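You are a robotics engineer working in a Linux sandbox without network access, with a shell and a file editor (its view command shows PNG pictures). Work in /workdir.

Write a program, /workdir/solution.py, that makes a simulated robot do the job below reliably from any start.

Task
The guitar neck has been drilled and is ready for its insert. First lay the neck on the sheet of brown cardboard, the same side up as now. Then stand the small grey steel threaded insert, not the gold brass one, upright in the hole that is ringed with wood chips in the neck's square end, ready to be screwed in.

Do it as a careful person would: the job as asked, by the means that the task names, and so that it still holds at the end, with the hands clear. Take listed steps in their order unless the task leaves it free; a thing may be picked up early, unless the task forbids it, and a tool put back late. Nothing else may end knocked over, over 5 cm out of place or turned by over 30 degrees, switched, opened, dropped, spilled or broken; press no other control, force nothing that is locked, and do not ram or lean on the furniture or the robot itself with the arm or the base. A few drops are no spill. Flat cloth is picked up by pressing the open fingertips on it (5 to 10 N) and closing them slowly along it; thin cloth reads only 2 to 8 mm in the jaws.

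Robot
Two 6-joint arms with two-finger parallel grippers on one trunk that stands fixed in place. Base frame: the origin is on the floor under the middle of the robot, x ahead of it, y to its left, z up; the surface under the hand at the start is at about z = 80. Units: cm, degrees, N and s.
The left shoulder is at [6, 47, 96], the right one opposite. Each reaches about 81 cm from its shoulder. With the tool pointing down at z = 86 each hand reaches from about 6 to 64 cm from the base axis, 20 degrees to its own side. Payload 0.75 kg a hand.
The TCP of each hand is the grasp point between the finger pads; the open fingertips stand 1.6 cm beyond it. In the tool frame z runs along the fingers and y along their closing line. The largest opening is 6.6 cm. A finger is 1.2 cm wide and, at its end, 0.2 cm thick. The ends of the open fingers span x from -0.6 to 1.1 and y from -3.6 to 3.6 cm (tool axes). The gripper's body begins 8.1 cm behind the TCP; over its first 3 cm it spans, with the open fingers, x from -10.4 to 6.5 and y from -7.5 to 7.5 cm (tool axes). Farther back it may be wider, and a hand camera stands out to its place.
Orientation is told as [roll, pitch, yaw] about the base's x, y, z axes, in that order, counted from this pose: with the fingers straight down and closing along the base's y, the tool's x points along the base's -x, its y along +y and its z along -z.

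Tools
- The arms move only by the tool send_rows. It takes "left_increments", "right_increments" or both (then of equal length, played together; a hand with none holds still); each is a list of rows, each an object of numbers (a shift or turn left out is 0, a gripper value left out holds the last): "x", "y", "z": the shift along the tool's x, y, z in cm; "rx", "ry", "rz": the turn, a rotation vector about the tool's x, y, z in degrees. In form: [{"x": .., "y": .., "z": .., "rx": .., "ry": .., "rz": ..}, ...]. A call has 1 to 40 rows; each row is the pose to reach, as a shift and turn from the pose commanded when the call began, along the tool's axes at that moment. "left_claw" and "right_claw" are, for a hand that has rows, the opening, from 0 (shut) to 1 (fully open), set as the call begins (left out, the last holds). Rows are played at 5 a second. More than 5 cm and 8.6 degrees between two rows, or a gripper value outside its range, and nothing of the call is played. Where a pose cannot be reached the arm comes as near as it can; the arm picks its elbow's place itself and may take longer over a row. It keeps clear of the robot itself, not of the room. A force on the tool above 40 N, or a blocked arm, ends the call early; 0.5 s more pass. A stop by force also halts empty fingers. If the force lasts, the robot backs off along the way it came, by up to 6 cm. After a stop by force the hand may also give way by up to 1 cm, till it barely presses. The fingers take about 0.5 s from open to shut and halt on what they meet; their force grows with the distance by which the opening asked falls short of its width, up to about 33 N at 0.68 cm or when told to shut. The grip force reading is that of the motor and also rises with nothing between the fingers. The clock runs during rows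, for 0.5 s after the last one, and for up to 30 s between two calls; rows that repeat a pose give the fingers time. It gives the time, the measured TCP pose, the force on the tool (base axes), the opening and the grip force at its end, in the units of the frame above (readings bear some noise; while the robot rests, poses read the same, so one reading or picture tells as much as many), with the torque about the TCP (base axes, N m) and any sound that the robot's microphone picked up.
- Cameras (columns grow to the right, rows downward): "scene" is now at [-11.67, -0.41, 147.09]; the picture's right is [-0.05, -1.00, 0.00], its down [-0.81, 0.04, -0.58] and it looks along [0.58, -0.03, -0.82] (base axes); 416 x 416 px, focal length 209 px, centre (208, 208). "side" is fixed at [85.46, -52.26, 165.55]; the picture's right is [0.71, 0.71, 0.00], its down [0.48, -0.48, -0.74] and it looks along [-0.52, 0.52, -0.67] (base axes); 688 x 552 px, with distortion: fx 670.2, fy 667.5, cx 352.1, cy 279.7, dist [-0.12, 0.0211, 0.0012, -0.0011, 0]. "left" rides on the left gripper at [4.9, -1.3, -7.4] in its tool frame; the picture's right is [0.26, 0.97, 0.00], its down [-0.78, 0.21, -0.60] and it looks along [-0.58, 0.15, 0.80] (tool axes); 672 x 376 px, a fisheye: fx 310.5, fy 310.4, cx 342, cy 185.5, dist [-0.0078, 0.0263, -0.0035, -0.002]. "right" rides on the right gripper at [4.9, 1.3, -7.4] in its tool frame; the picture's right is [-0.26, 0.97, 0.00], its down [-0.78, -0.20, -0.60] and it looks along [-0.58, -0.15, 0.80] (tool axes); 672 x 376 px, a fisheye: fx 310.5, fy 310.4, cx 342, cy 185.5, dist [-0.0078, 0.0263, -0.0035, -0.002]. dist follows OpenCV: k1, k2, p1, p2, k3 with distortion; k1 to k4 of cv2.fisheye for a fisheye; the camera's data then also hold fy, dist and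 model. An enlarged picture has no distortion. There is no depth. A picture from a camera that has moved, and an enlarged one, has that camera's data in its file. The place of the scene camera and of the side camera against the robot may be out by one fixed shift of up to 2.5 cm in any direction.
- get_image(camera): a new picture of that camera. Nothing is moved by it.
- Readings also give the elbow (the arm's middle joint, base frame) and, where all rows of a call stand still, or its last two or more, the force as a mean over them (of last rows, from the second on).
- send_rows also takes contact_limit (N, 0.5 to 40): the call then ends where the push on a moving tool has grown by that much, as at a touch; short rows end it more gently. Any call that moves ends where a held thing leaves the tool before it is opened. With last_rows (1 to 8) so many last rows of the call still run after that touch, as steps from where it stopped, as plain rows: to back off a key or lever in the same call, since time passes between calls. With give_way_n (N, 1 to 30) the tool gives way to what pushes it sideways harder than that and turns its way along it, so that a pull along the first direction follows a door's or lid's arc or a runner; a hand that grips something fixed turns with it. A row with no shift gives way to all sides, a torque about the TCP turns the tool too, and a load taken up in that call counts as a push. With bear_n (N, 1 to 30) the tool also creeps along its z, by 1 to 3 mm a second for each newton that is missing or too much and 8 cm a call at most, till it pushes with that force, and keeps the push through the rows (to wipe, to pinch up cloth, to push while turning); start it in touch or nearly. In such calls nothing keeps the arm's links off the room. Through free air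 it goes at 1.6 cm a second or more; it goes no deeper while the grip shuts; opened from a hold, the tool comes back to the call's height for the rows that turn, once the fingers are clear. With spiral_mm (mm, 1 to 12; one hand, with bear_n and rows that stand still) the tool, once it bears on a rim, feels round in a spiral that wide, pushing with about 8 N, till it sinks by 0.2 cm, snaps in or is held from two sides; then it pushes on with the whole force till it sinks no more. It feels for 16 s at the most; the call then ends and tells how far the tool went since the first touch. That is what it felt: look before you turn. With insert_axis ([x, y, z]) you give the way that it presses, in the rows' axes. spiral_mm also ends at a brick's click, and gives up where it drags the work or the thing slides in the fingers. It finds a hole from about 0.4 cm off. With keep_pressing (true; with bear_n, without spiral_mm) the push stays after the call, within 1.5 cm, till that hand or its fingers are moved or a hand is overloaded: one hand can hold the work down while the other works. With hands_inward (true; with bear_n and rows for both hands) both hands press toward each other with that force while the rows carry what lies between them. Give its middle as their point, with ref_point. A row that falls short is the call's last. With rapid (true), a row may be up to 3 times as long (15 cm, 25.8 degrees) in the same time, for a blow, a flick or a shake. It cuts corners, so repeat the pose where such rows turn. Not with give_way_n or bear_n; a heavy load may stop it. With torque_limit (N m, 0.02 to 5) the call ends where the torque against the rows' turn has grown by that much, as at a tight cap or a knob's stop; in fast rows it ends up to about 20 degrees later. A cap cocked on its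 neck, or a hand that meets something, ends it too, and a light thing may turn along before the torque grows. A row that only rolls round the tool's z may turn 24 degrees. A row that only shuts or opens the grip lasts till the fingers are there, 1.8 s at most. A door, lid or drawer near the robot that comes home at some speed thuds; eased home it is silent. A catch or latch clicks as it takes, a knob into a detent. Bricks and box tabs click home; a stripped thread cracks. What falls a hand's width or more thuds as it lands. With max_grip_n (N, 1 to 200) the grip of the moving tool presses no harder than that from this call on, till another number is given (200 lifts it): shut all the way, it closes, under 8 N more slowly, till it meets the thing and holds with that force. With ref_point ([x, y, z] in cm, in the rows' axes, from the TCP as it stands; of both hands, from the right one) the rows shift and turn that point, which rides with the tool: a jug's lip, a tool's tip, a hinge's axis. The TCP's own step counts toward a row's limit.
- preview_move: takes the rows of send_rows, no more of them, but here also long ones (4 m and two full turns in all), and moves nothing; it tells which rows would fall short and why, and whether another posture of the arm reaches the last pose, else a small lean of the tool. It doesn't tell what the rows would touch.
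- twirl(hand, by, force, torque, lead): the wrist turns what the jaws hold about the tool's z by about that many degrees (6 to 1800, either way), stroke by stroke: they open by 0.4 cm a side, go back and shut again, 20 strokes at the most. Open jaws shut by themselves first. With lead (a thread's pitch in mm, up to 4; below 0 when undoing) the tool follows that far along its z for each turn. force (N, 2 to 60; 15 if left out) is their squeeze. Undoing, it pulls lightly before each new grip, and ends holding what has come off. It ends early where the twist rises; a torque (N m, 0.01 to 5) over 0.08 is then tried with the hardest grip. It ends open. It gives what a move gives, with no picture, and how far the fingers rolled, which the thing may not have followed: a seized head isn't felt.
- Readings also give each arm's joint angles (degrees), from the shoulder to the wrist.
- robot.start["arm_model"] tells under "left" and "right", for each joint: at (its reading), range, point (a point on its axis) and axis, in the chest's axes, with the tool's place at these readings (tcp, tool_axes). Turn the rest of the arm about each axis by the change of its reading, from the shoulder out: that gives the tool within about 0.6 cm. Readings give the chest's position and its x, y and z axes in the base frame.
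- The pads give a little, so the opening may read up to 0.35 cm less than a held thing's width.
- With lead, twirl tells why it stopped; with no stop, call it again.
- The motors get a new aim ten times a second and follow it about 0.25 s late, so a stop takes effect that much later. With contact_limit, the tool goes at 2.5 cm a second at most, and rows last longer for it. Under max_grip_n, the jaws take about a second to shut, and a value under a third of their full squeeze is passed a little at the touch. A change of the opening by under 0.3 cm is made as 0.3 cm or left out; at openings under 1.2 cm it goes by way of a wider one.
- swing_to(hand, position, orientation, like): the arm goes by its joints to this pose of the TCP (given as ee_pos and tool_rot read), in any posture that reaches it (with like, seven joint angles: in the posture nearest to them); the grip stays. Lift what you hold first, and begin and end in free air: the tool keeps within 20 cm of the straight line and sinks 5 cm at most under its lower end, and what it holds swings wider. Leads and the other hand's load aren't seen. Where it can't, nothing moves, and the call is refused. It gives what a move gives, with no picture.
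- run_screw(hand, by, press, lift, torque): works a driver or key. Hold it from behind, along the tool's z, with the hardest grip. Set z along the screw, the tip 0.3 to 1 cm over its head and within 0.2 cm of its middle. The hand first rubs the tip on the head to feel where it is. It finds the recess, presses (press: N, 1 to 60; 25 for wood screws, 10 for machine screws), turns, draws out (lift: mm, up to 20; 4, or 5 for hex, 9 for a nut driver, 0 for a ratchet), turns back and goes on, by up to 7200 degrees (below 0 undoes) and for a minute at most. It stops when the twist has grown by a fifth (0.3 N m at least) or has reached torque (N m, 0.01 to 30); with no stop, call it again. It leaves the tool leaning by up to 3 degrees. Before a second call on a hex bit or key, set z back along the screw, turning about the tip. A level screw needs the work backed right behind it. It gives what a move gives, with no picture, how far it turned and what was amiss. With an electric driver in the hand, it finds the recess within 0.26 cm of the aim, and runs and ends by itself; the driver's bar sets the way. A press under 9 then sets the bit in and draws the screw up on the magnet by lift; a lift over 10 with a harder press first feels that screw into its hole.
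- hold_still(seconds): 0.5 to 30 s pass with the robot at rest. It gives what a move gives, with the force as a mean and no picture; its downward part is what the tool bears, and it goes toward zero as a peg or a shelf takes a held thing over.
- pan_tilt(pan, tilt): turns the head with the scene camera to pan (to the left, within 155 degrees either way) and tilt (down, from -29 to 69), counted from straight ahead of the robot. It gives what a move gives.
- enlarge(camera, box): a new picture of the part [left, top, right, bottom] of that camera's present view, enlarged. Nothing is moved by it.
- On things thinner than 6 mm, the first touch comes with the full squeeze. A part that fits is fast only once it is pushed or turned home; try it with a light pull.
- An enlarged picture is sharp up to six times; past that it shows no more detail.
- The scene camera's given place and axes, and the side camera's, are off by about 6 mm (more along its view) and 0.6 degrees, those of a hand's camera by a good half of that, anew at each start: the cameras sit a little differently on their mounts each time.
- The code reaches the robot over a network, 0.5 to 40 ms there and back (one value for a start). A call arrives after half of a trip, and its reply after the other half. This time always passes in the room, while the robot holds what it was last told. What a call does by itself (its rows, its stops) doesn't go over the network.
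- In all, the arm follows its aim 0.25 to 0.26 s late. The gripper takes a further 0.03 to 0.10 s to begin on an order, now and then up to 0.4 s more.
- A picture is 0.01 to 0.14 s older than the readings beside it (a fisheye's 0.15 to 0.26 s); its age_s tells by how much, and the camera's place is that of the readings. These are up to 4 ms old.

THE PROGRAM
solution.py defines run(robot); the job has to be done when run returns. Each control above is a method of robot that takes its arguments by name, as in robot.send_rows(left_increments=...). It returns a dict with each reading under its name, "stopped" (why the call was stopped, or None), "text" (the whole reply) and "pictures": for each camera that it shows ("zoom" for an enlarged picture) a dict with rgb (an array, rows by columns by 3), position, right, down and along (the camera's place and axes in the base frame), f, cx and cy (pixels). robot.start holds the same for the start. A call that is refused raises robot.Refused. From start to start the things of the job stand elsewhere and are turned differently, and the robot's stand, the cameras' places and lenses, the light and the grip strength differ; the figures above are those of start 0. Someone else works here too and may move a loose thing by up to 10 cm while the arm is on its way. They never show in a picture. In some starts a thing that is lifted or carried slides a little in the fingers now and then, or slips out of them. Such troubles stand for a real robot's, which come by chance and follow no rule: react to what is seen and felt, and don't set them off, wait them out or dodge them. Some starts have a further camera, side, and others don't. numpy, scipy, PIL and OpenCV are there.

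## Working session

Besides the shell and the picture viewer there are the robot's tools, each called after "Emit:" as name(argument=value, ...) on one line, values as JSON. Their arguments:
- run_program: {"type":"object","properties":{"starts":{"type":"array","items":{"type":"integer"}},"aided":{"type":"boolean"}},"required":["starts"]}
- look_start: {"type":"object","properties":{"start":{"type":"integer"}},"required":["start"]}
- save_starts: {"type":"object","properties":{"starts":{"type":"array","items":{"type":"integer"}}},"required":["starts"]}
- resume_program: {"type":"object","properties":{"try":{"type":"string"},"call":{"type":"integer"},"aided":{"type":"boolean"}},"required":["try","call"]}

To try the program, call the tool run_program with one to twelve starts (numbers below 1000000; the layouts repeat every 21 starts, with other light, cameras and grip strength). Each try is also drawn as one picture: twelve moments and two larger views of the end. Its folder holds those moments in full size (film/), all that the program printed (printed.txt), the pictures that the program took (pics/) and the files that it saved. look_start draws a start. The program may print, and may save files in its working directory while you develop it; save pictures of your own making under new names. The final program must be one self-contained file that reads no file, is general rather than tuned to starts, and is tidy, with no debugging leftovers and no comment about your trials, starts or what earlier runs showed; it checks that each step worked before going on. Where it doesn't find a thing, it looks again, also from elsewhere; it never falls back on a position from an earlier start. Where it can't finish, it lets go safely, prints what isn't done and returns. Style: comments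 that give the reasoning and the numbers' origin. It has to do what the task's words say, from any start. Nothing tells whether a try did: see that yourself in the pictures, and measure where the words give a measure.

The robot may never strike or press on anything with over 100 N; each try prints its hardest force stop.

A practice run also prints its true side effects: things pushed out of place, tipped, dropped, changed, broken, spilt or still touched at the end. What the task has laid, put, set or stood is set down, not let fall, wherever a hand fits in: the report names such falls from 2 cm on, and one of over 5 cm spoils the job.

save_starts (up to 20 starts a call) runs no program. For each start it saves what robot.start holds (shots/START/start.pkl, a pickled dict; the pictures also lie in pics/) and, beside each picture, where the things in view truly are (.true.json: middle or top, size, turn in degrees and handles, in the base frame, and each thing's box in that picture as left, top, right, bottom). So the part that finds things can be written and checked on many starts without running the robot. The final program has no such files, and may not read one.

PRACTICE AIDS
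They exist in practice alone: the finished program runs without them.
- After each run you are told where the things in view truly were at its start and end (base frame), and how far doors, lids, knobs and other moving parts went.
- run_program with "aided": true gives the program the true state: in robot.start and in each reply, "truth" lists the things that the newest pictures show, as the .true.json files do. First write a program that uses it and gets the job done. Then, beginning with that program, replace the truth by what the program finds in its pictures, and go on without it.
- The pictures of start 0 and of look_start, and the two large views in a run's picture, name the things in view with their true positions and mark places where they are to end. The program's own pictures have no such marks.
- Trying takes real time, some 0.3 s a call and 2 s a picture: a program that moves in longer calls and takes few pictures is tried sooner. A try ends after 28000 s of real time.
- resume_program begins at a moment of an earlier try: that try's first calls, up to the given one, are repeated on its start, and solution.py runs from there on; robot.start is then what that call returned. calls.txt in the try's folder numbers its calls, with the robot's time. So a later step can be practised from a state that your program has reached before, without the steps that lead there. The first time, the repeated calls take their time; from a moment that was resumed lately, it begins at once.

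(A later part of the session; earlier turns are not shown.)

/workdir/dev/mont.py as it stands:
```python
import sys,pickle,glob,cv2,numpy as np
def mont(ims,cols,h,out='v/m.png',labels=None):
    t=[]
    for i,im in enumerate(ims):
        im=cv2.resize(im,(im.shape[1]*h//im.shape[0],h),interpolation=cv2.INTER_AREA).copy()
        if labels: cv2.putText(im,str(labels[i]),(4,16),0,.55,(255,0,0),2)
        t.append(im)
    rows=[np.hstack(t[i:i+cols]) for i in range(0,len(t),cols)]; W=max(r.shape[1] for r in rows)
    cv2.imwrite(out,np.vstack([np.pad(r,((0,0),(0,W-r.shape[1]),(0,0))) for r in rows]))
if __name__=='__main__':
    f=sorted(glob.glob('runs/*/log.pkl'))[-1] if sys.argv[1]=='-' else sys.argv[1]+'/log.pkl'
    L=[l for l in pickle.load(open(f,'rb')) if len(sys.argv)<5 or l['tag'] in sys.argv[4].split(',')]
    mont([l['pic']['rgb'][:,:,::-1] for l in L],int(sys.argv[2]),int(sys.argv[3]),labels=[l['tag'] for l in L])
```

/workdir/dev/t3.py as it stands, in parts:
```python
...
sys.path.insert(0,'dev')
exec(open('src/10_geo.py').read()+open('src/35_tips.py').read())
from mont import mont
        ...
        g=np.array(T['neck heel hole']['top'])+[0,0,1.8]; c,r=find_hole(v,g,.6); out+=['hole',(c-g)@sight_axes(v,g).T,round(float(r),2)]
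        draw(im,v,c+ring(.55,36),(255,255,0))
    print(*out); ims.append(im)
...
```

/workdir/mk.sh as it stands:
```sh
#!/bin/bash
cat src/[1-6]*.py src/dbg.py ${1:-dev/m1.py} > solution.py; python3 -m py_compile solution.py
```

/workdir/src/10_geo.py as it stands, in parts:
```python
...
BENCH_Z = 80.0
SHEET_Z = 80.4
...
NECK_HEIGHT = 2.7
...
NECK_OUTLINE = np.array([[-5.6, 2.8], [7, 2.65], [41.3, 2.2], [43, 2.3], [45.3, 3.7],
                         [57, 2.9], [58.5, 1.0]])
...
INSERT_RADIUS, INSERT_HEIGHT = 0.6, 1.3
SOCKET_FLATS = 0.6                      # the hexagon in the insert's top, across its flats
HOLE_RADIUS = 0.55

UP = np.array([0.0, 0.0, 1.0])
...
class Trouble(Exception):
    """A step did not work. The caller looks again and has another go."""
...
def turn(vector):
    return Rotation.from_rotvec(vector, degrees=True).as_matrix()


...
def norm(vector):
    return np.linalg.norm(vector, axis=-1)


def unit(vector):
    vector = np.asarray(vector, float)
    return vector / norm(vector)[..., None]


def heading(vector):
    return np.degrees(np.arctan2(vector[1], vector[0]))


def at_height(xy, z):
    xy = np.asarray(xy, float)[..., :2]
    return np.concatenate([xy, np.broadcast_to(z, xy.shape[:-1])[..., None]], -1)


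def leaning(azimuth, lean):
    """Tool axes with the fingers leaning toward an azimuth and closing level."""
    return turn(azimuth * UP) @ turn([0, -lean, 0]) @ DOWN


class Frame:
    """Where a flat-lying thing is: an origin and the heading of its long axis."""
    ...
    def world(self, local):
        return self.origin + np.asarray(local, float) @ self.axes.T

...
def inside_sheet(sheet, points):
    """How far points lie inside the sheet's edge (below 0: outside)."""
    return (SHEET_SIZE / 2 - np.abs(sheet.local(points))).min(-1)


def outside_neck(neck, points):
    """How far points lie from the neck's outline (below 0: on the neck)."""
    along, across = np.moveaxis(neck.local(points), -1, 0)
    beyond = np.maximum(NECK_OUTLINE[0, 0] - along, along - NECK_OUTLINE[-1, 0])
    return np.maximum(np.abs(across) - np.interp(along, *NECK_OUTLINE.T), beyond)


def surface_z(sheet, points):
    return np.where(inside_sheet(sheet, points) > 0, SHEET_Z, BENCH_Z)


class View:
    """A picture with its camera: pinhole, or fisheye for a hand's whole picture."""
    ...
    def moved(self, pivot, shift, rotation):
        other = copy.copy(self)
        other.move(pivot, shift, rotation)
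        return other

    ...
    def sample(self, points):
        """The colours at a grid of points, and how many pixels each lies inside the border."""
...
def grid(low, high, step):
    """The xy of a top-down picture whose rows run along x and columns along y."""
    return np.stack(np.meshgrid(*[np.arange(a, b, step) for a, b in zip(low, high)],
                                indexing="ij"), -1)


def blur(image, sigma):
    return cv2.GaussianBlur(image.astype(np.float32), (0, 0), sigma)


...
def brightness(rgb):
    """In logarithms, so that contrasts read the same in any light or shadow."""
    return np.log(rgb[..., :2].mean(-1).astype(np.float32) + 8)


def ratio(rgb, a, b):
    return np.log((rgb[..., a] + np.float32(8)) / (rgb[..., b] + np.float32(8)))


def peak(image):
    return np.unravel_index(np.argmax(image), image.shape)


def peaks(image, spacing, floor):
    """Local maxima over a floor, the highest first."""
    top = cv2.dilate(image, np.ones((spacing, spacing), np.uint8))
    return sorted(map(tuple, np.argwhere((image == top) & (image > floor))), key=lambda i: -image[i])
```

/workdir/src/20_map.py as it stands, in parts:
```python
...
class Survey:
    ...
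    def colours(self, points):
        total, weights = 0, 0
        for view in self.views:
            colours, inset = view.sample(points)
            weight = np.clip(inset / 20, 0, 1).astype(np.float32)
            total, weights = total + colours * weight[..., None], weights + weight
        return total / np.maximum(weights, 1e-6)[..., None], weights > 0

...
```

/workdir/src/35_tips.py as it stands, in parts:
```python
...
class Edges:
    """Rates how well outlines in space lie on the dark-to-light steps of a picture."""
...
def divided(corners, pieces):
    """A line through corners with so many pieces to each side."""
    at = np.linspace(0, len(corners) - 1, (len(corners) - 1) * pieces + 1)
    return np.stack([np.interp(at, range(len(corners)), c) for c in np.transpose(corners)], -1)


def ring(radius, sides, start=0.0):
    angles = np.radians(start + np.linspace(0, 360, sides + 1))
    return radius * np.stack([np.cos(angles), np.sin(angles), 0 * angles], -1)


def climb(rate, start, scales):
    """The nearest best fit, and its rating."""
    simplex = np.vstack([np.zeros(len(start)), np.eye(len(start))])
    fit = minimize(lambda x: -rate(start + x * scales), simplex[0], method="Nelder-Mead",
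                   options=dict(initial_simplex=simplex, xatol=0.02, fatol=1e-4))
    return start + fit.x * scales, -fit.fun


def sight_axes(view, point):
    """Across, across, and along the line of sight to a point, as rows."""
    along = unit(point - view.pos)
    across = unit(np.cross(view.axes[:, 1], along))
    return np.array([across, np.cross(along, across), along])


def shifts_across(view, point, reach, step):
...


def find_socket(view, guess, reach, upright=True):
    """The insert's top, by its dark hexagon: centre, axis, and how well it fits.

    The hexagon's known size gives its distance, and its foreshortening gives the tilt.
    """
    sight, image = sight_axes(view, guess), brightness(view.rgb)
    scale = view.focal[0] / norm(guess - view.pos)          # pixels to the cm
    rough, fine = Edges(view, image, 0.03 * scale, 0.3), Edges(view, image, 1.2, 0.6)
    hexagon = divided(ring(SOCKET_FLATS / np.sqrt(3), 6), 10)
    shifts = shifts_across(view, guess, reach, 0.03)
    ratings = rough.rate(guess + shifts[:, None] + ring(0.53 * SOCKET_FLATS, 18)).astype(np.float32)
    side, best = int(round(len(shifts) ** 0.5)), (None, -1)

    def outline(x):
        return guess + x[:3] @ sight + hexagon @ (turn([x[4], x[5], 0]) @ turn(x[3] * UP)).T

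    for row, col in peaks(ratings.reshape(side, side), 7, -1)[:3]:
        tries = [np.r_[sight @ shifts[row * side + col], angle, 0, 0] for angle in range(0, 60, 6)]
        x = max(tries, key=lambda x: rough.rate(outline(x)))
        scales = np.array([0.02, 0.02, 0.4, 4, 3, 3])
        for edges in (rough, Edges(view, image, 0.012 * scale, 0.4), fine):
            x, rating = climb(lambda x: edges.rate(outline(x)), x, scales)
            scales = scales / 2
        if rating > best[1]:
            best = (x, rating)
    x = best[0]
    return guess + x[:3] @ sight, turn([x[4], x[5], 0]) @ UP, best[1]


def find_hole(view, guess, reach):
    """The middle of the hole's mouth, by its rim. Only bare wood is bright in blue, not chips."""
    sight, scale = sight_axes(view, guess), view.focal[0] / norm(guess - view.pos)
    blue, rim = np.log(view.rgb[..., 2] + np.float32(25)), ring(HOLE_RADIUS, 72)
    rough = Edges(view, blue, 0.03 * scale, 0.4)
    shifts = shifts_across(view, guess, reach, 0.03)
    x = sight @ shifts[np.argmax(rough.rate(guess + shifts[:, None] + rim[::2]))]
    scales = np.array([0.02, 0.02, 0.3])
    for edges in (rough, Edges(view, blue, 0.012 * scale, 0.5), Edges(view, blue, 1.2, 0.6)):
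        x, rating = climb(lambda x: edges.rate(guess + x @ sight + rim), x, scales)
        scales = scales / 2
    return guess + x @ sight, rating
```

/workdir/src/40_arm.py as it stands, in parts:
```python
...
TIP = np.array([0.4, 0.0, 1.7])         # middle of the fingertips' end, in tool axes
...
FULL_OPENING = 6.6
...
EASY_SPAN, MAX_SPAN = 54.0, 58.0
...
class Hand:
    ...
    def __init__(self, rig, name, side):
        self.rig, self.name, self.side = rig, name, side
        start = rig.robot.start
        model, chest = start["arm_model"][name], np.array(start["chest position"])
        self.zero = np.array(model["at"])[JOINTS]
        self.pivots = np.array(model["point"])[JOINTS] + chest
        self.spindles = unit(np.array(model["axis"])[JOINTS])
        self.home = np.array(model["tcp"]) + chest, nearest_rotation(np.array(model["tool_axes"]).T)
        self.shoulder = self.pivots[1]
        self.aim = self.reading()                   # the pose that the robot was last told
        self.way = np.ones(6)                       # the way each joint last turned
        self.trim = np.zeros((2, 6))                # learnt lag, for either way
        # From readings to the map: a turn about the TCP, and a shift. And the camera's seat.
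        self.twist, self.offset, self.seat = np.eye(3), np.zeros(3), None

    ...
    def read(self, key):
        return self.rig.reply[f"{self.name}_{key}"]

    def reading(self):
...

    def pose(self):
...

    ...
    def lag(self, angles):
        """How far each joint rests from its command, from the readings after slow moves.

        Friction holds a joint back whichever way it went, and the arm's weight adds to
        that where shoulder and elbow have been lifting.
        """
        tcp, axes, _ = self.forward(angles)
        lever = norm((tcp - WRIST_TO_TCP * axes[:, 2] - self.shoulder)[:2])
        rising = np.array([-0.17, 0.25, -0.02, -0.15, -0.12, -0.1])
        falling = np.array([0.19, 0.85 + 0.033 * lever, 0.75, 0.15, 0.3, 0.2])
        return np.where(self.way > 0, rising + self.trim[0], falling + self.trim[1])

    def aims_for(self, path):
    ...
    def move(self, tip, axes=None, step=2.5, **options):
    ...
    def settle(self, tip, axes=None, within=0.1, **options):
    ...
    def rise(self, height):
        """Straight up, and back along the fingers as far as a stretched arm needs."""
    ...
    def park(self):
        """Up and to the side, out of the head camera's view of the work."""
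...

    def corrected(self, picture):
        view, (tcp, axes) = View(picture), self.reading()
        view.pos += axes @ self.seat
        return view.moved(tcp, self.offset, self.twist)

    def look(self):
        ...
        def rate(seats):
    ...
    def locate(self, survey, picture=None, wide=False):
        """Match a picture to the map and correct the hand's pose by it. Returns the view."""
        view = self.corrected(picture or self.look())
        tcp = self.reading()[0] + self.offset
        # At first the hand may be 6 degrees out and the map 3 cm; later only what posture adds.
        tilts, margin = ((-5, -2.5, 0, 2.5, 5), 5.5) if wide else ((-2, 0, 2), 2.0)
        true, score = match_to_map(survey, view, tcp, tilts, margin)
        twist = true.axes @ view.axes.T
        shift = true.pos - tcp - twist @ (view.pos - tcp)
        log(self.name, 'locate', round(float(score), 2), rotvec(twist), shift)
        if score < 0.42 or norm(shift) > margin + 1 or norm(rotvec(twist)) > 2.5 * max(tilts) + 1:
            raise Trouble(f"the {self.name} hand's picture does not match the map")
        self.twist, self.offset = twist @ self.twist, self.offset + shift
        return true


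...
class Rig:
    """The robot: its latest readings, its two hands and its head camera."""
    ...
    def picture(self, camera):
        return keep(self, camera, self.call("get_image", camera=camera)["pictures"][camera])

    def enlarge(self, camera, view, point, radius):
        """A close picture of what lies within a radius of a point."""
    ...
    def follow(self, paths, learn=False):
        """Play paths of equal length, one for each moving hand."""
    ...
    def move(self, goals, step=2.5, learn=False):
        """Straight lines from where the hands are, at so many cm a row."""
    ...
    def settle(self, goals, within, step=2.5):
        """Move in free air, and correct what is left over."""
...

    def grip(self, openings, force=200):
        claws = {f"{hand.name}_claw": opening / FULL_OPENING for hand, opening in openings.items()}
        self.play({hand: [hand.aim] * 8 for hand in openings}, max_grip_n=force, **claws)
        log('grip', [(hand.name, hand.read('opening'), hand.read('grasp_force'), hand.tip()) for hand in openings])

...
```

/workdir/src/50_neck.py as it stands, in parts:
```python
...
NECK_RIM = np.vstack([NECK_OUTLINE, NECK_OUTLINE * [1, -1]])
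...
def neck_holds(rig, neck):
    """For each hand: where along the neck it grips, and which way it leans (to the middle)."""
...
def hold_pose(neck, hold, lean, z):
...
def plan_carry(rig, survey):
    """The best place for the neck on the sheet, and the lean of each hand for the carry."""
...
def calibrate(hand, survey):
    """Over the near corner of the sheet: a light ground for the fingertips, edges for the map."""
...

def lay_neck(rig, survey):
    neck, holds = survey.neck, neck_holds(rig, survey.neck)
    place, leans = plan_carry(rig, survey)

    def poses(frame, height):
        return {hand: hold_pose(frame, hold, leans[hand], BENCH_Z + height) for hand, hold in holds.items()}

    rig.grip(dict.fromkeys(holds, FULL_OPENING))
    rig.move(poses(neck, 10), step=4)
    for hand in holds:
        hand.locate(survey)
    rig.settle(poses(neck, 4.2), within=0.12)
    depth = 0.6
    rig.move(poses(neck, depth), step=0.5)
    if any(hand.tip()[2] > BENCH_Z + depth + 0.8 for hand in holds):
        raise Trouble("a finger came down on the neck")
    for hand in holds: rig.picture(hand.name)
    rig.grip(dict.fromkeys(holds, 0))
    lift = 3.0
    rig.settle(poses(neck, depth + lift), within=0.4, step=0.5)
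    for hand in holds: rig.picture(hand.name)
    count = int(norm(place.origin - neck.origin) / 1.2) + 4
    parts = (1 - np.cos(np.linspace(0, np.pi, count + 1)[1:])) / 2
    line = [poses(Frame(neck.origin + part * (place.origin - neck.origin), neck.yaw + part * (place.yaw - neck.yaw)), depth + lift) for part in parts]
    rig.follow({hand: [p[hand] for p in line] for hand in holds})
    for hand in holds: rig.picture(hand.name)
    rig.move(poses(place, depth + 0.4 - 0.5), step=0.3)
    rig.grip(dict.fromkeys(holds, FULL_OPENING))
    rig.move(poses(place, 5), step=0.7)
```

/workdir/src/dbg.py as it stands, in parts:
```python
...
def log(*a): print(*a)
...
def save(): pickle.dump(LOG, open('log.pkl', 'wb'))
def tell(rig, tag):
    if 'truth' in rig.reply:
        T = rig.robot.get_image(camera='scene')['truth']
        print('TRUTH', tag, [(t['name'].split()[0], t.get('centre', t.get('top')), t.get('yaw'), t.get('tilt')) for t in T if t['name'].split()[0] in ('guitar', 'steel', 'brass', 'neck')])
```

View /workdir/v/m.png

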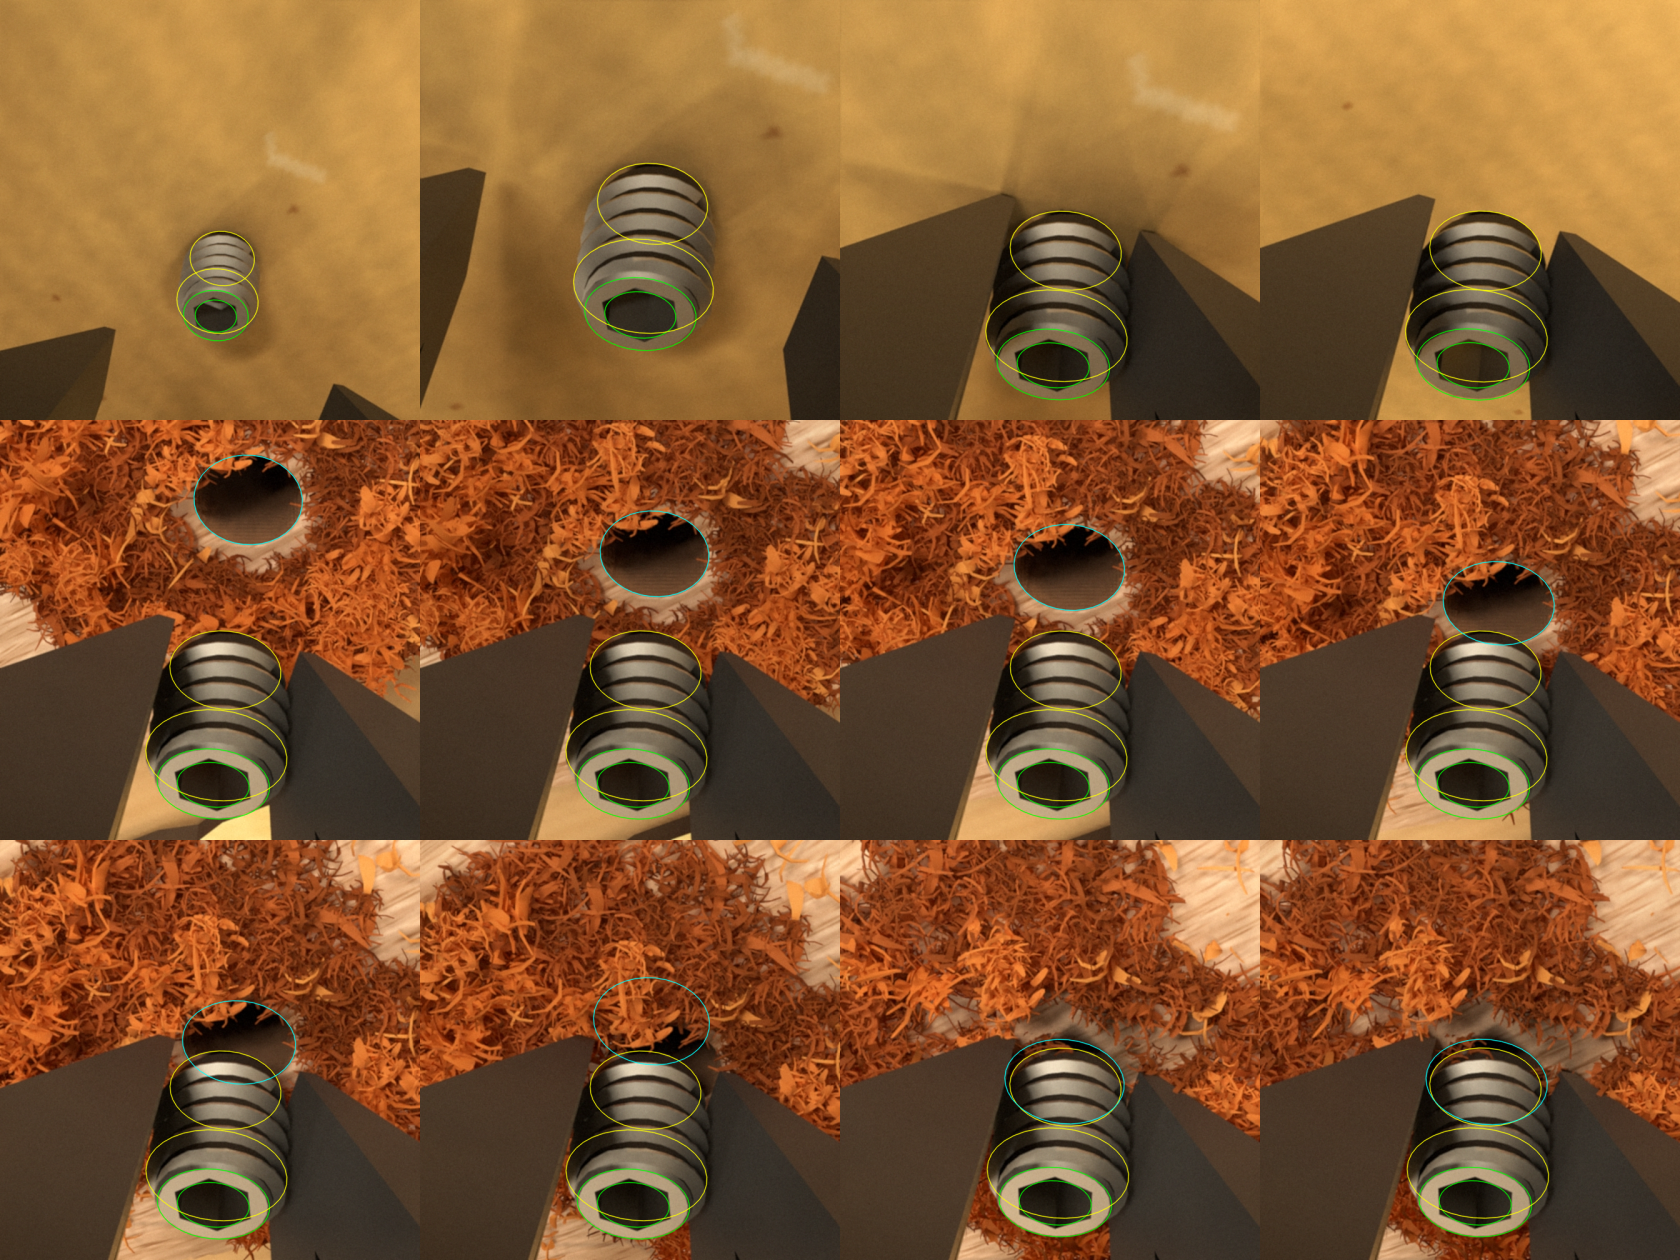

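```bash
cd /workdir; sed -i 's/^HOLE_RADIUS = 0.55/HOLE_RADIUS = 0.525/' src/10_geo.py; sed -i 's/ring(.55,36)/ring(HOLE_RADIUS,36)/' dev/t3.py; python3 dev/t3.py 012 | grep hole;  python3 dev/t3.py 015; python3 dev/t3.py 016
```

```text
overhole sock [ 0.04 -0.03 -0.21] [-0.48  0.12] 1 0.94 0.1 hole [ 0.09 -0.1  -0.26] 0.58
aligned sock [ 0.13  0.01 -0.17] [-0.43  0.12] 1 0.94 0.1 hole [ 0.11 -0.01 -0.31] 0.55
aligned sock [ 0.09  0.01 -0.25] [-0.4   0.26] 1 0.94 0.2 hole [ 0.1  -0.09 -0.21] 0.53
down sock [ 0.09 -0.02 -0.19] [-0.28  0.3 ] 1 0.94 0.1 hole [ 0.08 -0.04 -0.27] 0.46
down sock [ 0.05  0.   -0.16] [-0.27  0.27] 1 0.95 0.1 hole [ 0.07 -0.04 -0.27] 0.29
down sock [ 0.08 -0.04 -0.21] [-0.26  0.29] 1 0.95 0.2 hole [ 0.01 -0.44  1.18] 0.14
down sock [ 0.09  0.03 -0.23] [0.52 0.69] 1 0.94 0.1 hole [ 0.01 -0.15  1.73] 0.18
down sock [ 0.07 -0.   -0.14] [0.38 0.81] 1 0.94 0.1 hole [ 0.04 -0.08  0.19] 0.14
down sock [ 0.12 -0.01 -0.17] [0.34 0.97] 2 0.95 0.1 hole [ 0.09 -0.08  0.09] 0.16
regrip sock [ 0.07  0.05 -0.14] [-0.24 -0.46] 0 0.94 0.2
press(0, 0 sock [ 0.03 -0.02 -0.19] [-0.01 -0.45] 0 0.93 0.1
press(0, 1 sock [ 0.07  0.01 -0.25] [-0.14 -0.34] 0 0.92 0.1
press(0, 0 sock [ 0.07  0.02 -0.17] [ 0.25 -0.51] 0 0.94 0.1
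press(0, 0 sock [ 0.09  0.01 -0.19] [-0.11 -0.59] 0 0.94 0.2
  open sock [ 0.08 -0.09 -0.22] [14.94 -7.75] 0 0.46 0.1
press(0, 0 sock [-0.36 -0.66  3.12] [19.56 28.67] 1 0.35 0.2
  open sock [-0.1  -0.26  9.21] [33.1  -3.25] 0 0.56 0.1
press(0, 0 sock [-0.25 -0.77  1.8 ] [-45.88 -13.44] 2 0.43 0.2
  open sock [-0.11 -0.35  6.94] [33.02 -3.45] 0 0.55 0.2
press(0, 0 sock [-0.27 -0.8   1.74] [-43.9  -11.83] 1 0.4 0.2
  open sock [-0.   -0.48 -0.73] [13.8   4.93] 0 0.32 0.1
lifted sock [ 0.08 -0.09 -0.18] [-1.4   1.19] 2 0.91 0.1
  above(0, sock [ 0.01 -0.02 -0.21] [ 0.16 -0.39] 0 0.93 0.1 hole [ 0.08 -0.11 -0.3 ] 0.25
  touch sock [ 0.08 -0.02 -0.2 ] [-0.19  0.1 ] 0 0.93 0.1
  open sock [ 0.07 -0.01 -0.21] [-0.27 -0.35] 0 0.88 0.1
lifted sock [ 0.08 -0.06 -0.2 ] [-0.61  0.49] 1 0.92 0.1
  above(0, sock [ 0.1  -0.02 -0.13] [ 0.55 -0.59] 1 0.93 0.1 hole [ 0.15 -0.06 -0.27] 0.38
  touch sock [ 0.08 -0.04 -0.23] [ 0.49 -0.52] 1 0.93 0.1
  open sock [ 0.08 -0.05 -0.24] [-0.42 -0.18] 0 0.88 0.1
lifted sock [ 0.09 -0.03 -0.12] [-0.12 -0.31] 0 0.91 0.1
  above(0. sock [-0.04  0.05 -2.18] [  4.46 -15.09] 21 0.52 0.1 hole [ 0.22 -0.02  1.16] 0.21
  touch sock [-0.48 -0.63  6.29] [-51.49  -4.23] 32 0.46 0.1
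  open sock [ 0.05  0.03 -0.18] [-0.19 -0.31] 0 0.8 0.1
lifted sock [ 0.04 -0.01 -0.12] [-0.33 -0.62] 0 0.93 0.2
  above(-0 sock [ 0.04  0.   -0.18] [-0.22 -0.62] 0 0.93 0.1 hole [ 0.52 -0.48  0.37] 0.14
  touch sock [ 0.01  0.02 -0.14] [-0.63 -0.61] 0 0.92 0.1
  open sock [ 0.05  0.02 -0.18] [-0.58 -0.35] 0 0.87 0.1
lifted sock [ 0.08 -0.04 -0.18] [0.2  0.44] 1 0.92 0.2
  above(0, sock [ 0.04 -0.   -0.23] [0.05 0.37] 1 0.93 0.2 hole [-0.54  0.2   0.8 ] 0.13
  touch sock [ 0.01 -0.07 -0.13] [-0.07  0.15] 1 0.93 0.2
  open sock [ 0.02  0.05 -0.24] [-0.6  -0.29] 0 0.9 0.1
lifted sock [ 0.09  0.   -0.22] [-1.34  2.15] 2 0.89 0.2
  above(0, sock [ 0.11 -0.01 -0.25] [-1.62  2.12] 3 0.91 0.1 hole [ 0.02 -0.05  0.32] 0.31
  touch sock [ 0.09 -0.06 -0.17] [-1.45  2.05] 2 0.91 0.2
  open sock [ 0.01 -0.02 -0.11] [-1.24 -7.65] 7 0.9 0.1
```

View /workdir/v/m.png

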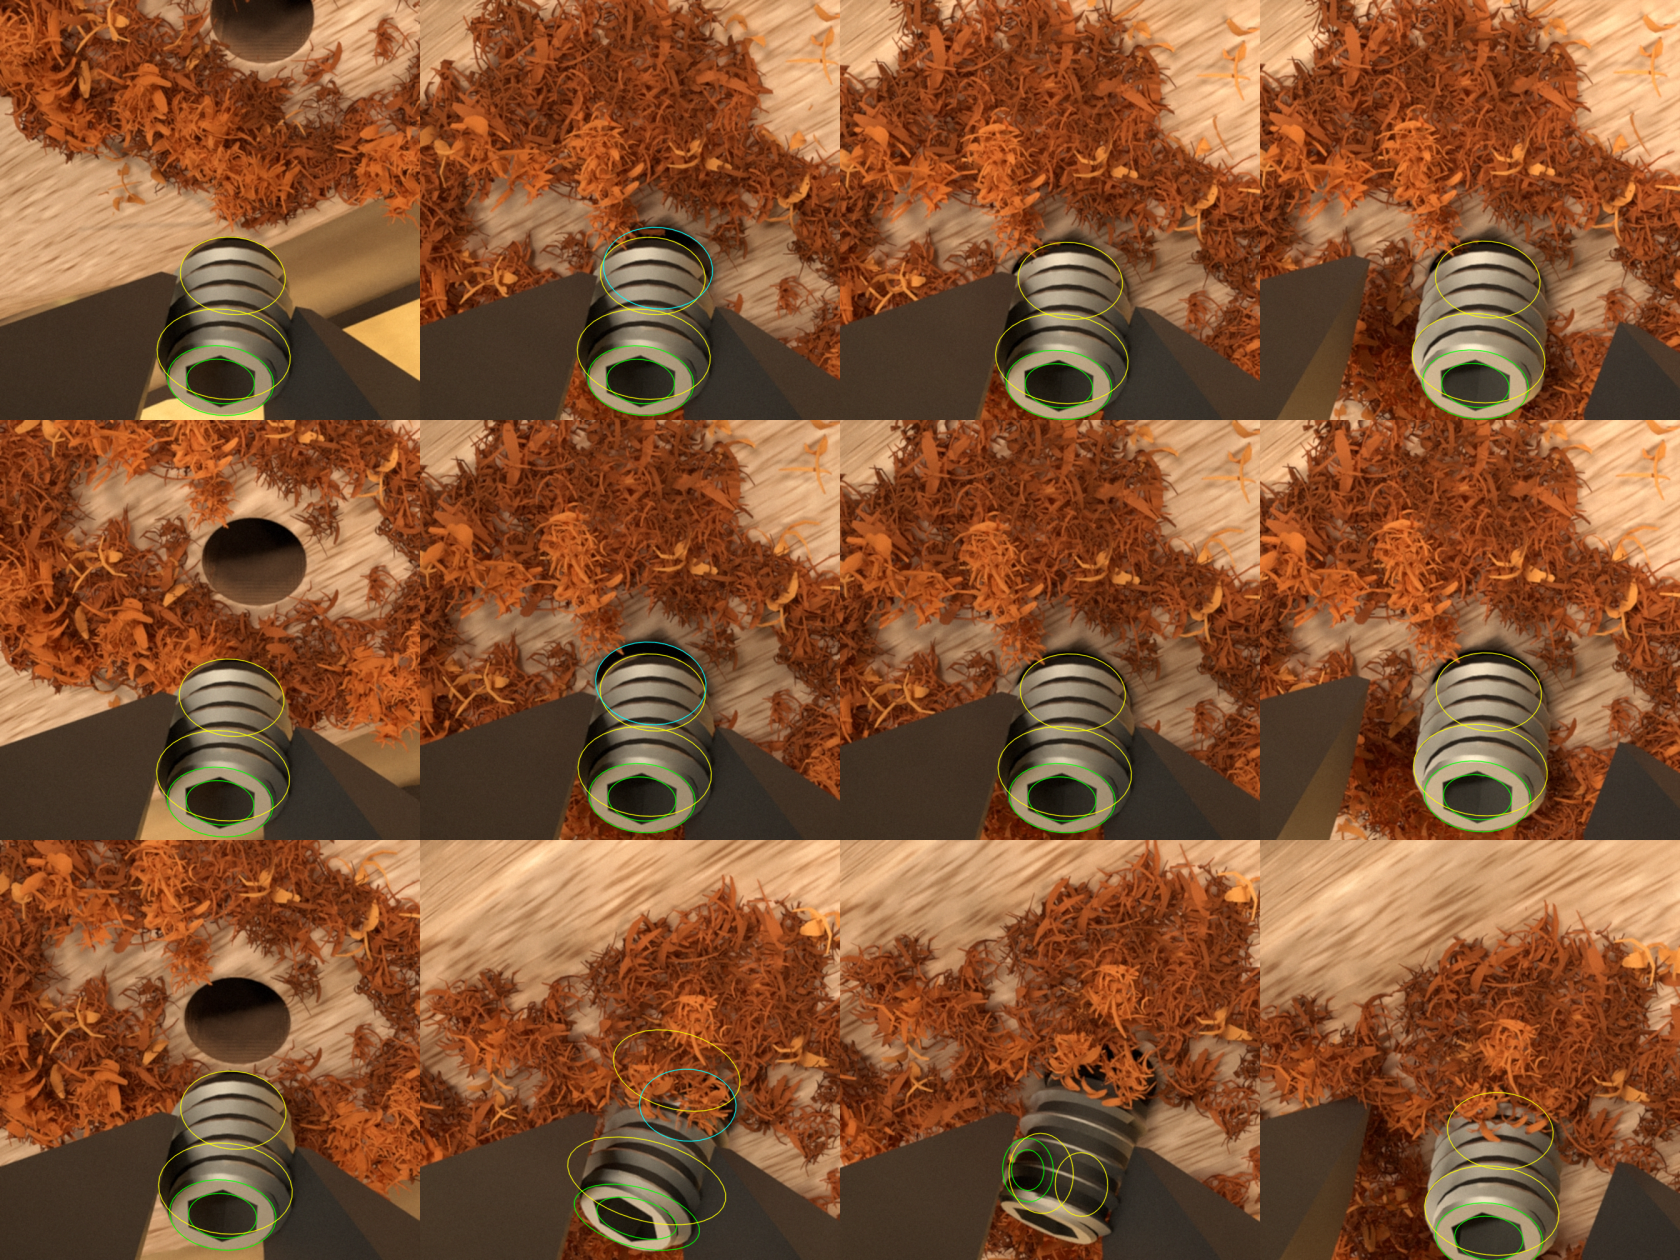

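```bash
cd /workdir; sed -i 's/^HOLE_RADIUS = 0.525/HOLE_RADIUS = 0.527/' src/10_geo.py
python3 - <<'E'
import re
p='src/35_tips.py'; s=open(p).read()
a=s.index('def find_socket'); b=s.index('def find_hole')
s=s[:a]+'''def tipping(axis):
    """The shortest turn that takes the vertical to this axis."""
    pivot = np.cross(UP, axis)
    return turn(pivot * np.degrees(np.arctan2(norm(pivot), axis[2])) / (norm(pivot) + 1e-9))


def find_socket(view, guess, reach, axis=UP):
    """The insert's top, by its dark hexagon: centre, axis, and how well it fits.

    The hexagon's known size gives its distance, and its foreshortening gives the tilt.
    """
    sight, image, tipped = sight_axes(view, guess), brightness(view.rgb), tipping(axis)
    scale = view.focal[0] / norm(guess - view.pos)          # pixels to the cm
    scale *= max(-sight[2] @ axis, 0.2) ** 0.5              # a slanting view needs finer edges
    rough, fine = Edges(view, image, 0.035 * scale, 0.3), Edges(view, image, 1.2, 0.6)
    middling = Edges(view, image, 0.014 * scale, 0.4)
    hexagon = divided(ring(SOCKET_FLATS / np.sqrt(3), 6), 10)
    shifts = shifts_across(view, guess, reach, 0.025)
    ratings = rough.rate(guess + shifts[:, None] + ring(0.53 * SOCKET_FLATS, 18) @ tipped.T)
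    side, best = int(round(len(shifts) ** 0.5)), (None, -1)

    def axes(x):
        return tipped @ turn([x[4], x[5], 0]) @ turn(x[3] * UP)

    def outline(x):
        return guess + x[:3] @ sight + hexagon @ axes(x).T

    for row, col in peaks(ratings.astype(np.float32).reshape(side, side), 7, -1)[:4]:
        tries = [np.r_[sight @ shifts[row * side + col], angle, 0, 0] for angle in range(0, 60, 6)]
        x = max(tries, key=lambda x: rough.rate(outline(x)))
        scales = np.array([0.02, 0.02, 0.4, 4, 3, 3])
        for edges in (rough, middling, fine):
            x, rating = climb(lambda x: edges.rate(outline(x)), x, scales)
            scales = scales / 2
        if rating > best[1] and abs(x[2]) < 1.5 + reach:
            best = (x, rating)
    if best[0] is None:
        return guess, axis, 0.0
    return guess + best[0][:3] @ sight, axes(best[0]) @ UP, best[1]


'''+s[b:]
open(p,'w').write(s)

p='src/40_arm.py'; s=open(p).read()
s=s.replace('''        return np.where(self.way > 0, rising + self.trim[0], falling + self.trim[1])
''','''        share = (1 + self.way) / 2
        return share * (rising + self.trim[0]) + (1 - share) * (falling + self.trim[1])
''')
s=s.replace("score < 0.42 or","score < 0.3 or")
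s=s.replace('''    def grip(self, openings, force=200):
        claws''','''    def relax(self, hands):
        """Stop pressing, so that the hands neither sag nor drag when they let go."""
        for hand in hands:
            hand.way = np.zeros(6)
        self.follow({hand: [hand.pose()] for hand in hands})

    def grip(self, openings, force=200):
        claws''')
open(p,'w').write(s)

p='src/50_neck.py'; s=open(p).read()
a=s.index('def lay_neck')
s=s[:a]+'''def check_chips(hand, survey):
    """Someone may have moved the neck since the map was made: are the chips still there?"""
    step = 0.15
    points = at_height(survey.neck.origin + grid((-6, -6), (6, 6), step), BENCH_Z + NECK_HEIGHT)
    places = []
    for rgb, _ in (survey.colours(points), hand.corrected(hand.look()).sample(points)):
        red = ratio(rgb, 0, 1)
        red = blur(np.clip(red - np.median(red), 0, 0.4), 1.5 / step)
        places.append(points[peak(red)] if red.max() > 0.1 else np.full(3, np.inf))
        log('chips', places[-1], red.max())
    if not np.isfinite(places).all() or norm(places[0] - places[1]) > 1.2:
        raise Trouble("the neck is no longer where it was seen")


def lay_neck(rig, survey):
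    """Carry the neck with a hand near each end: its length would twist it out of one."""
    neck, holds = survey.neck, neck_holds(rig, survey.neck)
    place, leans = plan_carry(rig, survey)
    heel_hand = min(holds, key=holds.get)
    # The tips go down to 0.6 over the bench. The lift clears the inserts by 2 cm.
    depth, lift = 0.6, 3.8

    def poses(frame, height):
        return {hand: hold_pose(frame, hold, leans[hand], BENCH_Z + height) for hand, hold in holds.items()}

    def check_hold():
        for hand, (along, _) in holds.items():
            if abs(hand.read("opening") - 2 * np.interp(along, *NECK_OUTLINE.T)) > 0.6:
                raise Trouble(f"the {hand.name} hand has no proper hold of the neck")

    rig.grip(dict.fromkeys(holds, FULL_OPENING))
    rig.move(poses(neck, 10), step=4)
    for hand in holds:
        hand.locate(survey)
    rig.settle(poses(neck, 4.4), within=0.12)
    check_chips(heel_hand, survey)
    rig.move(poses(neck, depth), step=0.5)
    if any(hand.tip()[2] > BENCH_Z + depth + 0.7 for hand in holds):
        raise Trouble("a finger came down on the neck")
    rig.grip(dict.fromkeys(holds, 0))
    try:
        check_hold()
        rig.settle(poses(neck, depth + lift), within=0.2, step=0.5)
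        # In stages: the load makes the arms sag, which is learnt after each.
        frames = [Frame(neck.origin + part * (place.origin - neck.origin),
                        neck.yaw + part * (place.yaw - neck.yaw)) for part in (0.15, 0.4, 0.7, 1)]
        for frame in frames:
            check_hold()
            rig.move(poses(frame, depth + lift), step=1.2, learn=True)
        check_hold()
        rig.move(poses(place, depth + SHEET_Z - BENCH_Z - 0.5), step=0.3)
    except Trouble:
        rig.move({hand: (at_height(hand.tip(), BENCH_Z + depth), hand.axes) for hand in holds}, step=0.3)
        raise
    finally:
        rig.relax(holds)
        rig.grip(dict.fromkeys(holds, FULL_OPENING))
        for hand in holds:
            hand.trim[:] = 0
        rig.move({hand: (at_height(hand.tip(), BENCH_Z + 5), hand.axes) for hand in holds}, step=0.7)
'''
open(p,'w').write(s)
E
cat > src/60_insert.py <<'E'


# ---------------------------------------------------------------- step 2: the insert

PINCH_OPENING = 3.0                     # 0.9 of room on either side of the insert
PINCH_FORCE = 20
SOCKET_FIT, HOLE_FIT = 0.62, 0.33       # true fits rate about 0.85 and 0.55, false ones 0.5 and 0.2
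# The edges of the fingers at that opening, and the camera's lower corners, in tool axes.
HULL = np.array([[x, side * y, 1.7 - back] for back in np.arange(0, 8, 0.7) for side in (-1, 1)
                 for x in (-0.1 - 0.22 * back, 0.95 + 0.2 * back)
                 for y in (0.6, PINCH_OPENING / 2 + 0.2 + 0.42 * back)]
                + [[6.5, y, -8.1] for y in np.arange(-3.5, 3.6, 1)])


def pinch_pose(base, axes):
    """The pads' middle, 0.4 behind the tips, meets the insert 0.9 over its foot.

    That keeps the tips' lower corner 0.3 off the ground at any lean.
    """
    return base + 0.9 * UP + 0.4 * axes[:, 2], axes


def pinch_cost(hand, survey, base, axes):
    """How awkward a pinch is, in stretch and in room for the fingers; over 10 it won't do."""
    tip, _ = pinch_pose(base, axes)
    span, points = hand.span(tip, axes), tip + (HULL - TIP) @ axes.T
    obstacles = [(outside_neck(survey.neck, points), SHEET_Z + NECK_HEIGHT)]
    obstacles += [(norm(points[:, :2] - other) - INSERT_RADIUS, SHEET_Z + INSERT_HEIGHT)
                  for other in survey.inserts if other is not survey.steel]
    room = min(np.maximum(beside, points[:, 2] - top).min() for beside, top in obstacles)
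    if base[2] > SHEET_Z + 1:                       # on the neck, nothing else is as high
        room = 1
    return 0.3 * max(span - EASY_SPAN, 0) ** 2 + 10 * max(span - MAX_SPAN, 0) + 14 * max(0.8 - room, 0)


def best_pinch(hand, survey, base, lean, swerves=range(-90, 91, 15)):
    """The least awkward axes at this lean, and their cost; fingers in line with the arm are best."""
    toward = heading(base - hand.shoulder)
    choices = [(leaning(toward + swerve, lean), 0.03 * abs(swerve)) for swerve in swerves]
    return min(((axes, extra + pinch_cost(hand, survey, base, axes)) for axes, extra in choices),
               key=lambda choice: choice[1])


def plan_insert(rig, survey):
    """The hand, its axes at either end, and where the insert goes next.

    The insert stays upright only if the hand leans alike at both ends, and from more than
    about 30 degrees the chips hide the hole. One that needs more is first fetched nearer.
    """
    steel = at_height(survey.steel, surface_z(survey.sheet, survey.steel))
    hole = at_height(survey.neck.origin, SHEET_Z + NECK_HEIGHT)
    setter = min(rig.hands, key=lambda hand: norm(hole - hand.shoulder))

    def route(hand, source, target, lean, swerves=range(-90, 91, 15)):
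        first, cost = best_pinch(hand, survey, source, lean, swerves)
        last, more = best_pinch(hand, survey, target, lean, [0])
        return cost + more + 0.06 * abs(lean - 18), hand, first, last, target

    direct = min((route(setter, steel, hole, lean) for lean in range(12, 31, 2)), key=lambda r: r[0])
    log('direct', direct[0], np.degrees(np.arccos(-direct[2][2, 2])))
    if direct[0] < 3.5:
        return steel, *direct[1:]
    spots = at_height(survey.sheet.world(grid((-36, -15), (36.1, 15.1), 1.5).reshape(-1, 2)), SHEET_Z)
    spots = spots[(outside_neck(survey.neck, spots) > 3) & (norm(spots - setter.shoulder) < 70)]
    onward = np.array([best_pinch(setter, survey, spot, 20, [0])[1] for spot in spots])
    onward += 0.08 * norm(spots - steel) + 0.04 * norm(spots - hole)
    routes = [direct[:1] + direct[1:]] if direct[0] < 10 else []
    for hand in rig.hands:
        lean = min(range(12, 55, 2), key=lambda lean: best_pinch(hand, survey, steel, lean)[1] + 0.12 * lean)
        first, cost = best_pinch(hand, survey, steel, lean)
        for i in np.argsort(onward)[:60]:
            last, more = best_pinch(hand, survey, spots[i], lean, [0])
            routes.append((cost + more + onward[i] + 0.03 * lean, hand, first, last, spots[i]))
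    best = min(routes, key=lambda r: r[0])
    log('staged', best[0], best[1].name, np.degrees(np.arccos(-best[2][2, 2])), best[4])
    if best[0] > 40:
        raise Trouble("no hand can reach the steel insert")
    return steel, *best[1:]


def close_look(hand, point, radius=1.9):
    """An enlarged picture; at a radius of 1.9 it has all the detail that the camera gives."""
    whole = hand.corrected(hand.rig.robot.start["pictures"][hand.name], hand.first)
    return hand.corrected(hand.rig.enlarge(hand.name, whole, point, radius))


def see_insert(hand, base, axis, reach, view=None):
    """The foot and the axis of the insert that is about here."""
    top = base + INSERT_HEIGHT * axis
    view = view or close_look(hand, top, max(1.9, reach + 0.8))
    for tilt in (0, 15, -15, 30, -30):              # in the jaws it can only tip about their line
        guess = turn(tilt * hand.axes[:, 1]) @ axis
        found, found_axis, rating = find_socket(view, top, reach, guess)
        log('socket', found - top, np.degrees(found_axis[:2]), round(float(rating), 2), tilt)
        if rating > SOCKET_FIT:
            return found - INSERT_HEIGHT * found_axis, found_axis
    raise Trouble("the steel insert is not where it was expected")


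def tilt_of(axis):
    return np.degrees(np.arccos(min(axis[2], 1)))


class Pinch:
    """The insert in one hand's fingers."""

    def __init__(self, hand):
        self.hand, self.rig = hand, hand.rig
        self.foot = self.axis = None                # in tool axes, from the fingertips

    def held(self):
        tip, axes = self.hand.pose()
        return tip + axes @ self.foot, axes @ self.axis

    def measure(self, view=None):
        base, axis = see_insert(self.hand, *self.held(), 0.7, view)
        tip, axes = self.hand.pose()
        self.foot, self.axis = (base - tip) @ axes, axis @ axes
        log('held', self.foot, tilt_of(axis))
        return base, axis

    def pose_for(self, base, axes=None):
        axes = self.hand.axes if axes is None else axes
        return base - axes @ self.foot, axes

    def take(self, base, axes):
        """Come down on an insert that stands on level ground."""
        hand = self.hand
        hand.grip(PINCH_OPENING)
        tip, _ = pinch_pose(base, axes)
        hand.rise(tip[2] + 9)
        hand.move(tip + 9 * UP - 3 * axes[:, 2] * [1, 1, 0], axes, step=4)
        for height, reach in ((4, 2.2), (1.6, 0.7)):
            hand.settle(tip + height * UP, within=0.15, step=1.2)
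            found, axis = see_insert(hand, base, UP, reach)
            if tilt_of(axis) > 12:
                raise Trouble("the steel insert does not stand upright")
            # Standing on level ground, the insert is a plumb line and a landmark for this posture.
            hand.true_up(found, base, tipping(axis).T)
        hand.settle(tip + 0.8 * UP, within=0.08, step=0.4)
        self.close(*see_insert(hand, base, UP, 0.7))

    def close(self, base, axis):
        hand = self.hand
        hand.move(*pinch_pose(base, hand.axes), step=0.3)
        self.rig.relax([hand])
        hand.grip(0, PINCH_FORCE)
        if abs(hand.read("opening") - 2 * INSERT_RADIUS + 0.1) > 0.25:
            hand.grip(PINCH_OPENING)
            raise Trouble("the fingers missed the steel insert")
        tip, axes = hand.pose()
        self.foot, self.axis = (base - tip) @ axes * [1, 0, 1], axis @ axes
        return self.measure()

    def carry(self, survey, base, axes):
        """Only as high as the way needs, so that it has little to fall if it slips."""
        hand, start = self.hand, self.held()[0]
        line = np.linspace(start, base, 60)
        floor = np.where(outside_neck(survey.neck, line) < 3.5, SHEET_Z + NECK_HEIGHT, SHEET_Z)
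        for other in survey.inserts:
            if other is not survey.steel and norm(line[:, :2] - other).min() < 4:
                floor = np.maximum(floor, SHEET_Z + INSERT_HEIGHT)
        height = max(floor.max() + 1.4, base[2])
        hand.settle(*self.pose_for(at_height(start, height)), within=0.3, step=0.5)
        self.measure()
        swing = axes @ hand.axes.T
        hand.move(*self.pose_for(at_height(base, height), axes), step=1.5, learn=True)
        # What the readings are off by comes from the arm's joints, and turns with the arm.
        hand.twist = swing @ hand.twist @ swing.T
        hand.settle(*self.pose_for(base, axes), within=0.3, step=0.5)

    def straighten(self):
        """Where the insert has tipped in the jaws, tip the hand the other way."""
        base, axis = self.held()
        if tilt_of(axis) > 2.5:
            self.hand.settle(*self.pose_for(base, tipping(axis).T @ self.hand.pose()[1]), within=0.3)

    def lower_onto(self, base):
        """Straight down till the ground stops it. Returns how far aside it came to rest."""
        hand = self.hand
        for _ in range(3):
            hand.settle(*self.pose_for(base + 0.45 * UP), within=0.07, step=0.25)
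            for depth in (0.25, 0.6, 1.0):
                hand.move(*self.pose_for(base - depth * UP), step=0.2)
                if self.held()[0][2] > base[2] - depth + 0.17:
                    break
            aside = norm((self.held()[0] - base)[:2])
            log('down', self.held()[0] - base)
            if aside < 0.11:
                break
            hand.move(*self.pose_for(base + 1.1 * UP), step=0.3, learn=True)

    def let_go(self):
        """Open, and see how the insert stands."""
        base, axis = self.held()
        self.rig.relax([self.hand])
        self.hand.grip(PINCH_OPENING)
        self.foot = self.axis = None
        return see_insert(self.hand, base, UP, 0.7)

    def sight_hole(self, hole, reach):
        """The hole and the held insert in one picture, so that the camera's errors cancel."""
        base, axis = self.held()
        view = close_look(self.hand, (hole + base + INSERT_HEIGHT * axis) / 2, 1.7 + reach)
        self.measure(view)
        found, rating = find_hole(view, hole, reach)
        log('hole', found, found - hole, round(float(rating), 2))
        if rating < HOLE_FIT:
            raise Trouble("the hole is not to be seen")
        return found

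    def seat(self, hole):
        """Steer the insert into the hole. It centres itself from up to 0.15 off."""
        hand = self.hand
        ahead = unit(hand.axes[:, 2] * [1, 1, 0])
        hole = self.sight_hole(hole, 1.3)
        for attempt in range(5):
            self.straighten()
            for height, forward in ((1.7, 0.15), (1.15, 0)):
                hand.settle(*self.pose_for(hole + height * UP + forward * ahead), within=0.2, step=0.4)
                hole = self.sight_hole(hole, 0.4)
            tell(self.rig, 'over')
            self.lower_onto(hole)
            tell(self.rig, 'down')
            base, axis = self.let_go()
            log('RESULT', base - hole, tilt_of(axis))
            tell(self.rig, 'open')
            if norm((base - hole)[:2]) < 0.14 and tilt_of(axis) < 3:
                return
            self.close(base, axis)
            hand.settle(*self.pose_for(at_height(base, hole[2] + 2.2)), within=0.3, step=0.4)
            self.measure()
        raise Trouble("the insert would not seat")


def move_insert(rig, survey):
    """Take the steel insert to the hole, or first nearer. Tells whether it is in the hole."""
    steel, hand, first, last, target = plan_insert(rig, survey)
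    pinch = Pinch(hand)
    pinch.take(steel, first)
    tell(rig, 'taken')
    to_hole = target[2] > SHEET_Z + 1
    if to_hole:
        # A little beyond the hole, the insert doesn't hide it from the camera.
        pinch.carry(survey, target + 1.7 * UP + 0.6 * unit(last[:, 2] * [1, 1, 0]), last)
        pinch.seat(target)
    else:
        pinch.carry(survey, target + 1.4 * UP, last)
        pinch.measure()
        pinch.straighten()
        pinch.lower_onto(target)
        pinch.let_go()
    hand.move(hand.tip() + 3 * UP, step=0.5)
    return to_hole
E
python3 - <<'E'
p='/workdir/src/40_arm.py'; s=open(p).read()
s=s.replace('''    def corrected(self, picture):
        view, (tcp, axes) = View(picture), self.reading()
        view.pos += axes @ self.seat
        return view.moved(tcp, self.offset, self.twist)
''','''    def corrected(self, picture, taken_at=None):
        """A picture's camera on the map; for one taken at another reading, as it is now."""
        view, (tcp, axes) = View(picture), self.reading()
        if taken_at is not None:
            view.move(taken_at[0], tcp - taken_at[0], axes @ taken_at[1].T)
        view.pos += axes @ self.seat
        return view.moved(tcp, self.offset, self.twist)

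    def true_up(self, seen, known, twist):
        """Correct the hand's pose by a landmark, which was seen at one place but is at another."""
        tcp = self.reading()[0] + self.offset
        self.twist = twist @ self.twist
        self.offset = self.offset + known - tcp - twist @ (seen - tcp)
''')
s=s.replace("        self.aim = self.reading()                   # the pose that the robot was last told\n","        self.first = self.reading()\n        self.aim = self.first                       # the pose that the robot was last told\n")
open(p,'w').write(s)
E
cat > dev/m2.py <<'E'
def run(robot):
    rig = Rig(robot)
    try:
        for attempt in range(6):
            try:
                survey = rig.survey(); tell(rig, 'survey')
                for hand in rig.hands:
                    if hand.seat is None: calibrate(hand, survey)
                if inside_sheet(survey.sheet, survey.neck.world(NECK_RIM)).min() < 0:
                    lay_neck(rig, survey)
                elif survey.steel is None:
                    print('NO STEEL'); break
                elif move_insert(rig, survey):
                    print('DONE'); break
            except Trouble as t:
                print('TROUBLE', t); tell(rig, 'trouble')
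                if any(h.read('opening') < 2 for h in rig.hands): break
        for hand in rig.hands: hand.park()
        tell(rig,'end')
    finally: save()
E
python3 - <<'E'
p='/workdir/src/dbg.py'; s=open(p).read()
a=s.index('def tell')
s=s[:a]+'''def tell(rig, tag):
    if 'truth' in rig.robot.start:
        T = {}
        for c in (['scene'] if tag in ('survey', 'end', 'trouble') else []) + [h.name for h in rig.hands if h.read('opening') < 4]:
            T.update({t['name']: t for t in rig.robot.get_image(camera=c)['truth']})
        print('TRUTH', tag, [(t['name'].split()[0], t.get('centre', t.get('top')), t.get('yaw'), t.get('tilt')) for t in T.values() if t['name'].split()[0] in ('guitar', 'steel', 'brass', 'neck')])
'''
open(p,'w').write(s)
E
./mk.sh dev/m2.py
```

```text
(no output)
```

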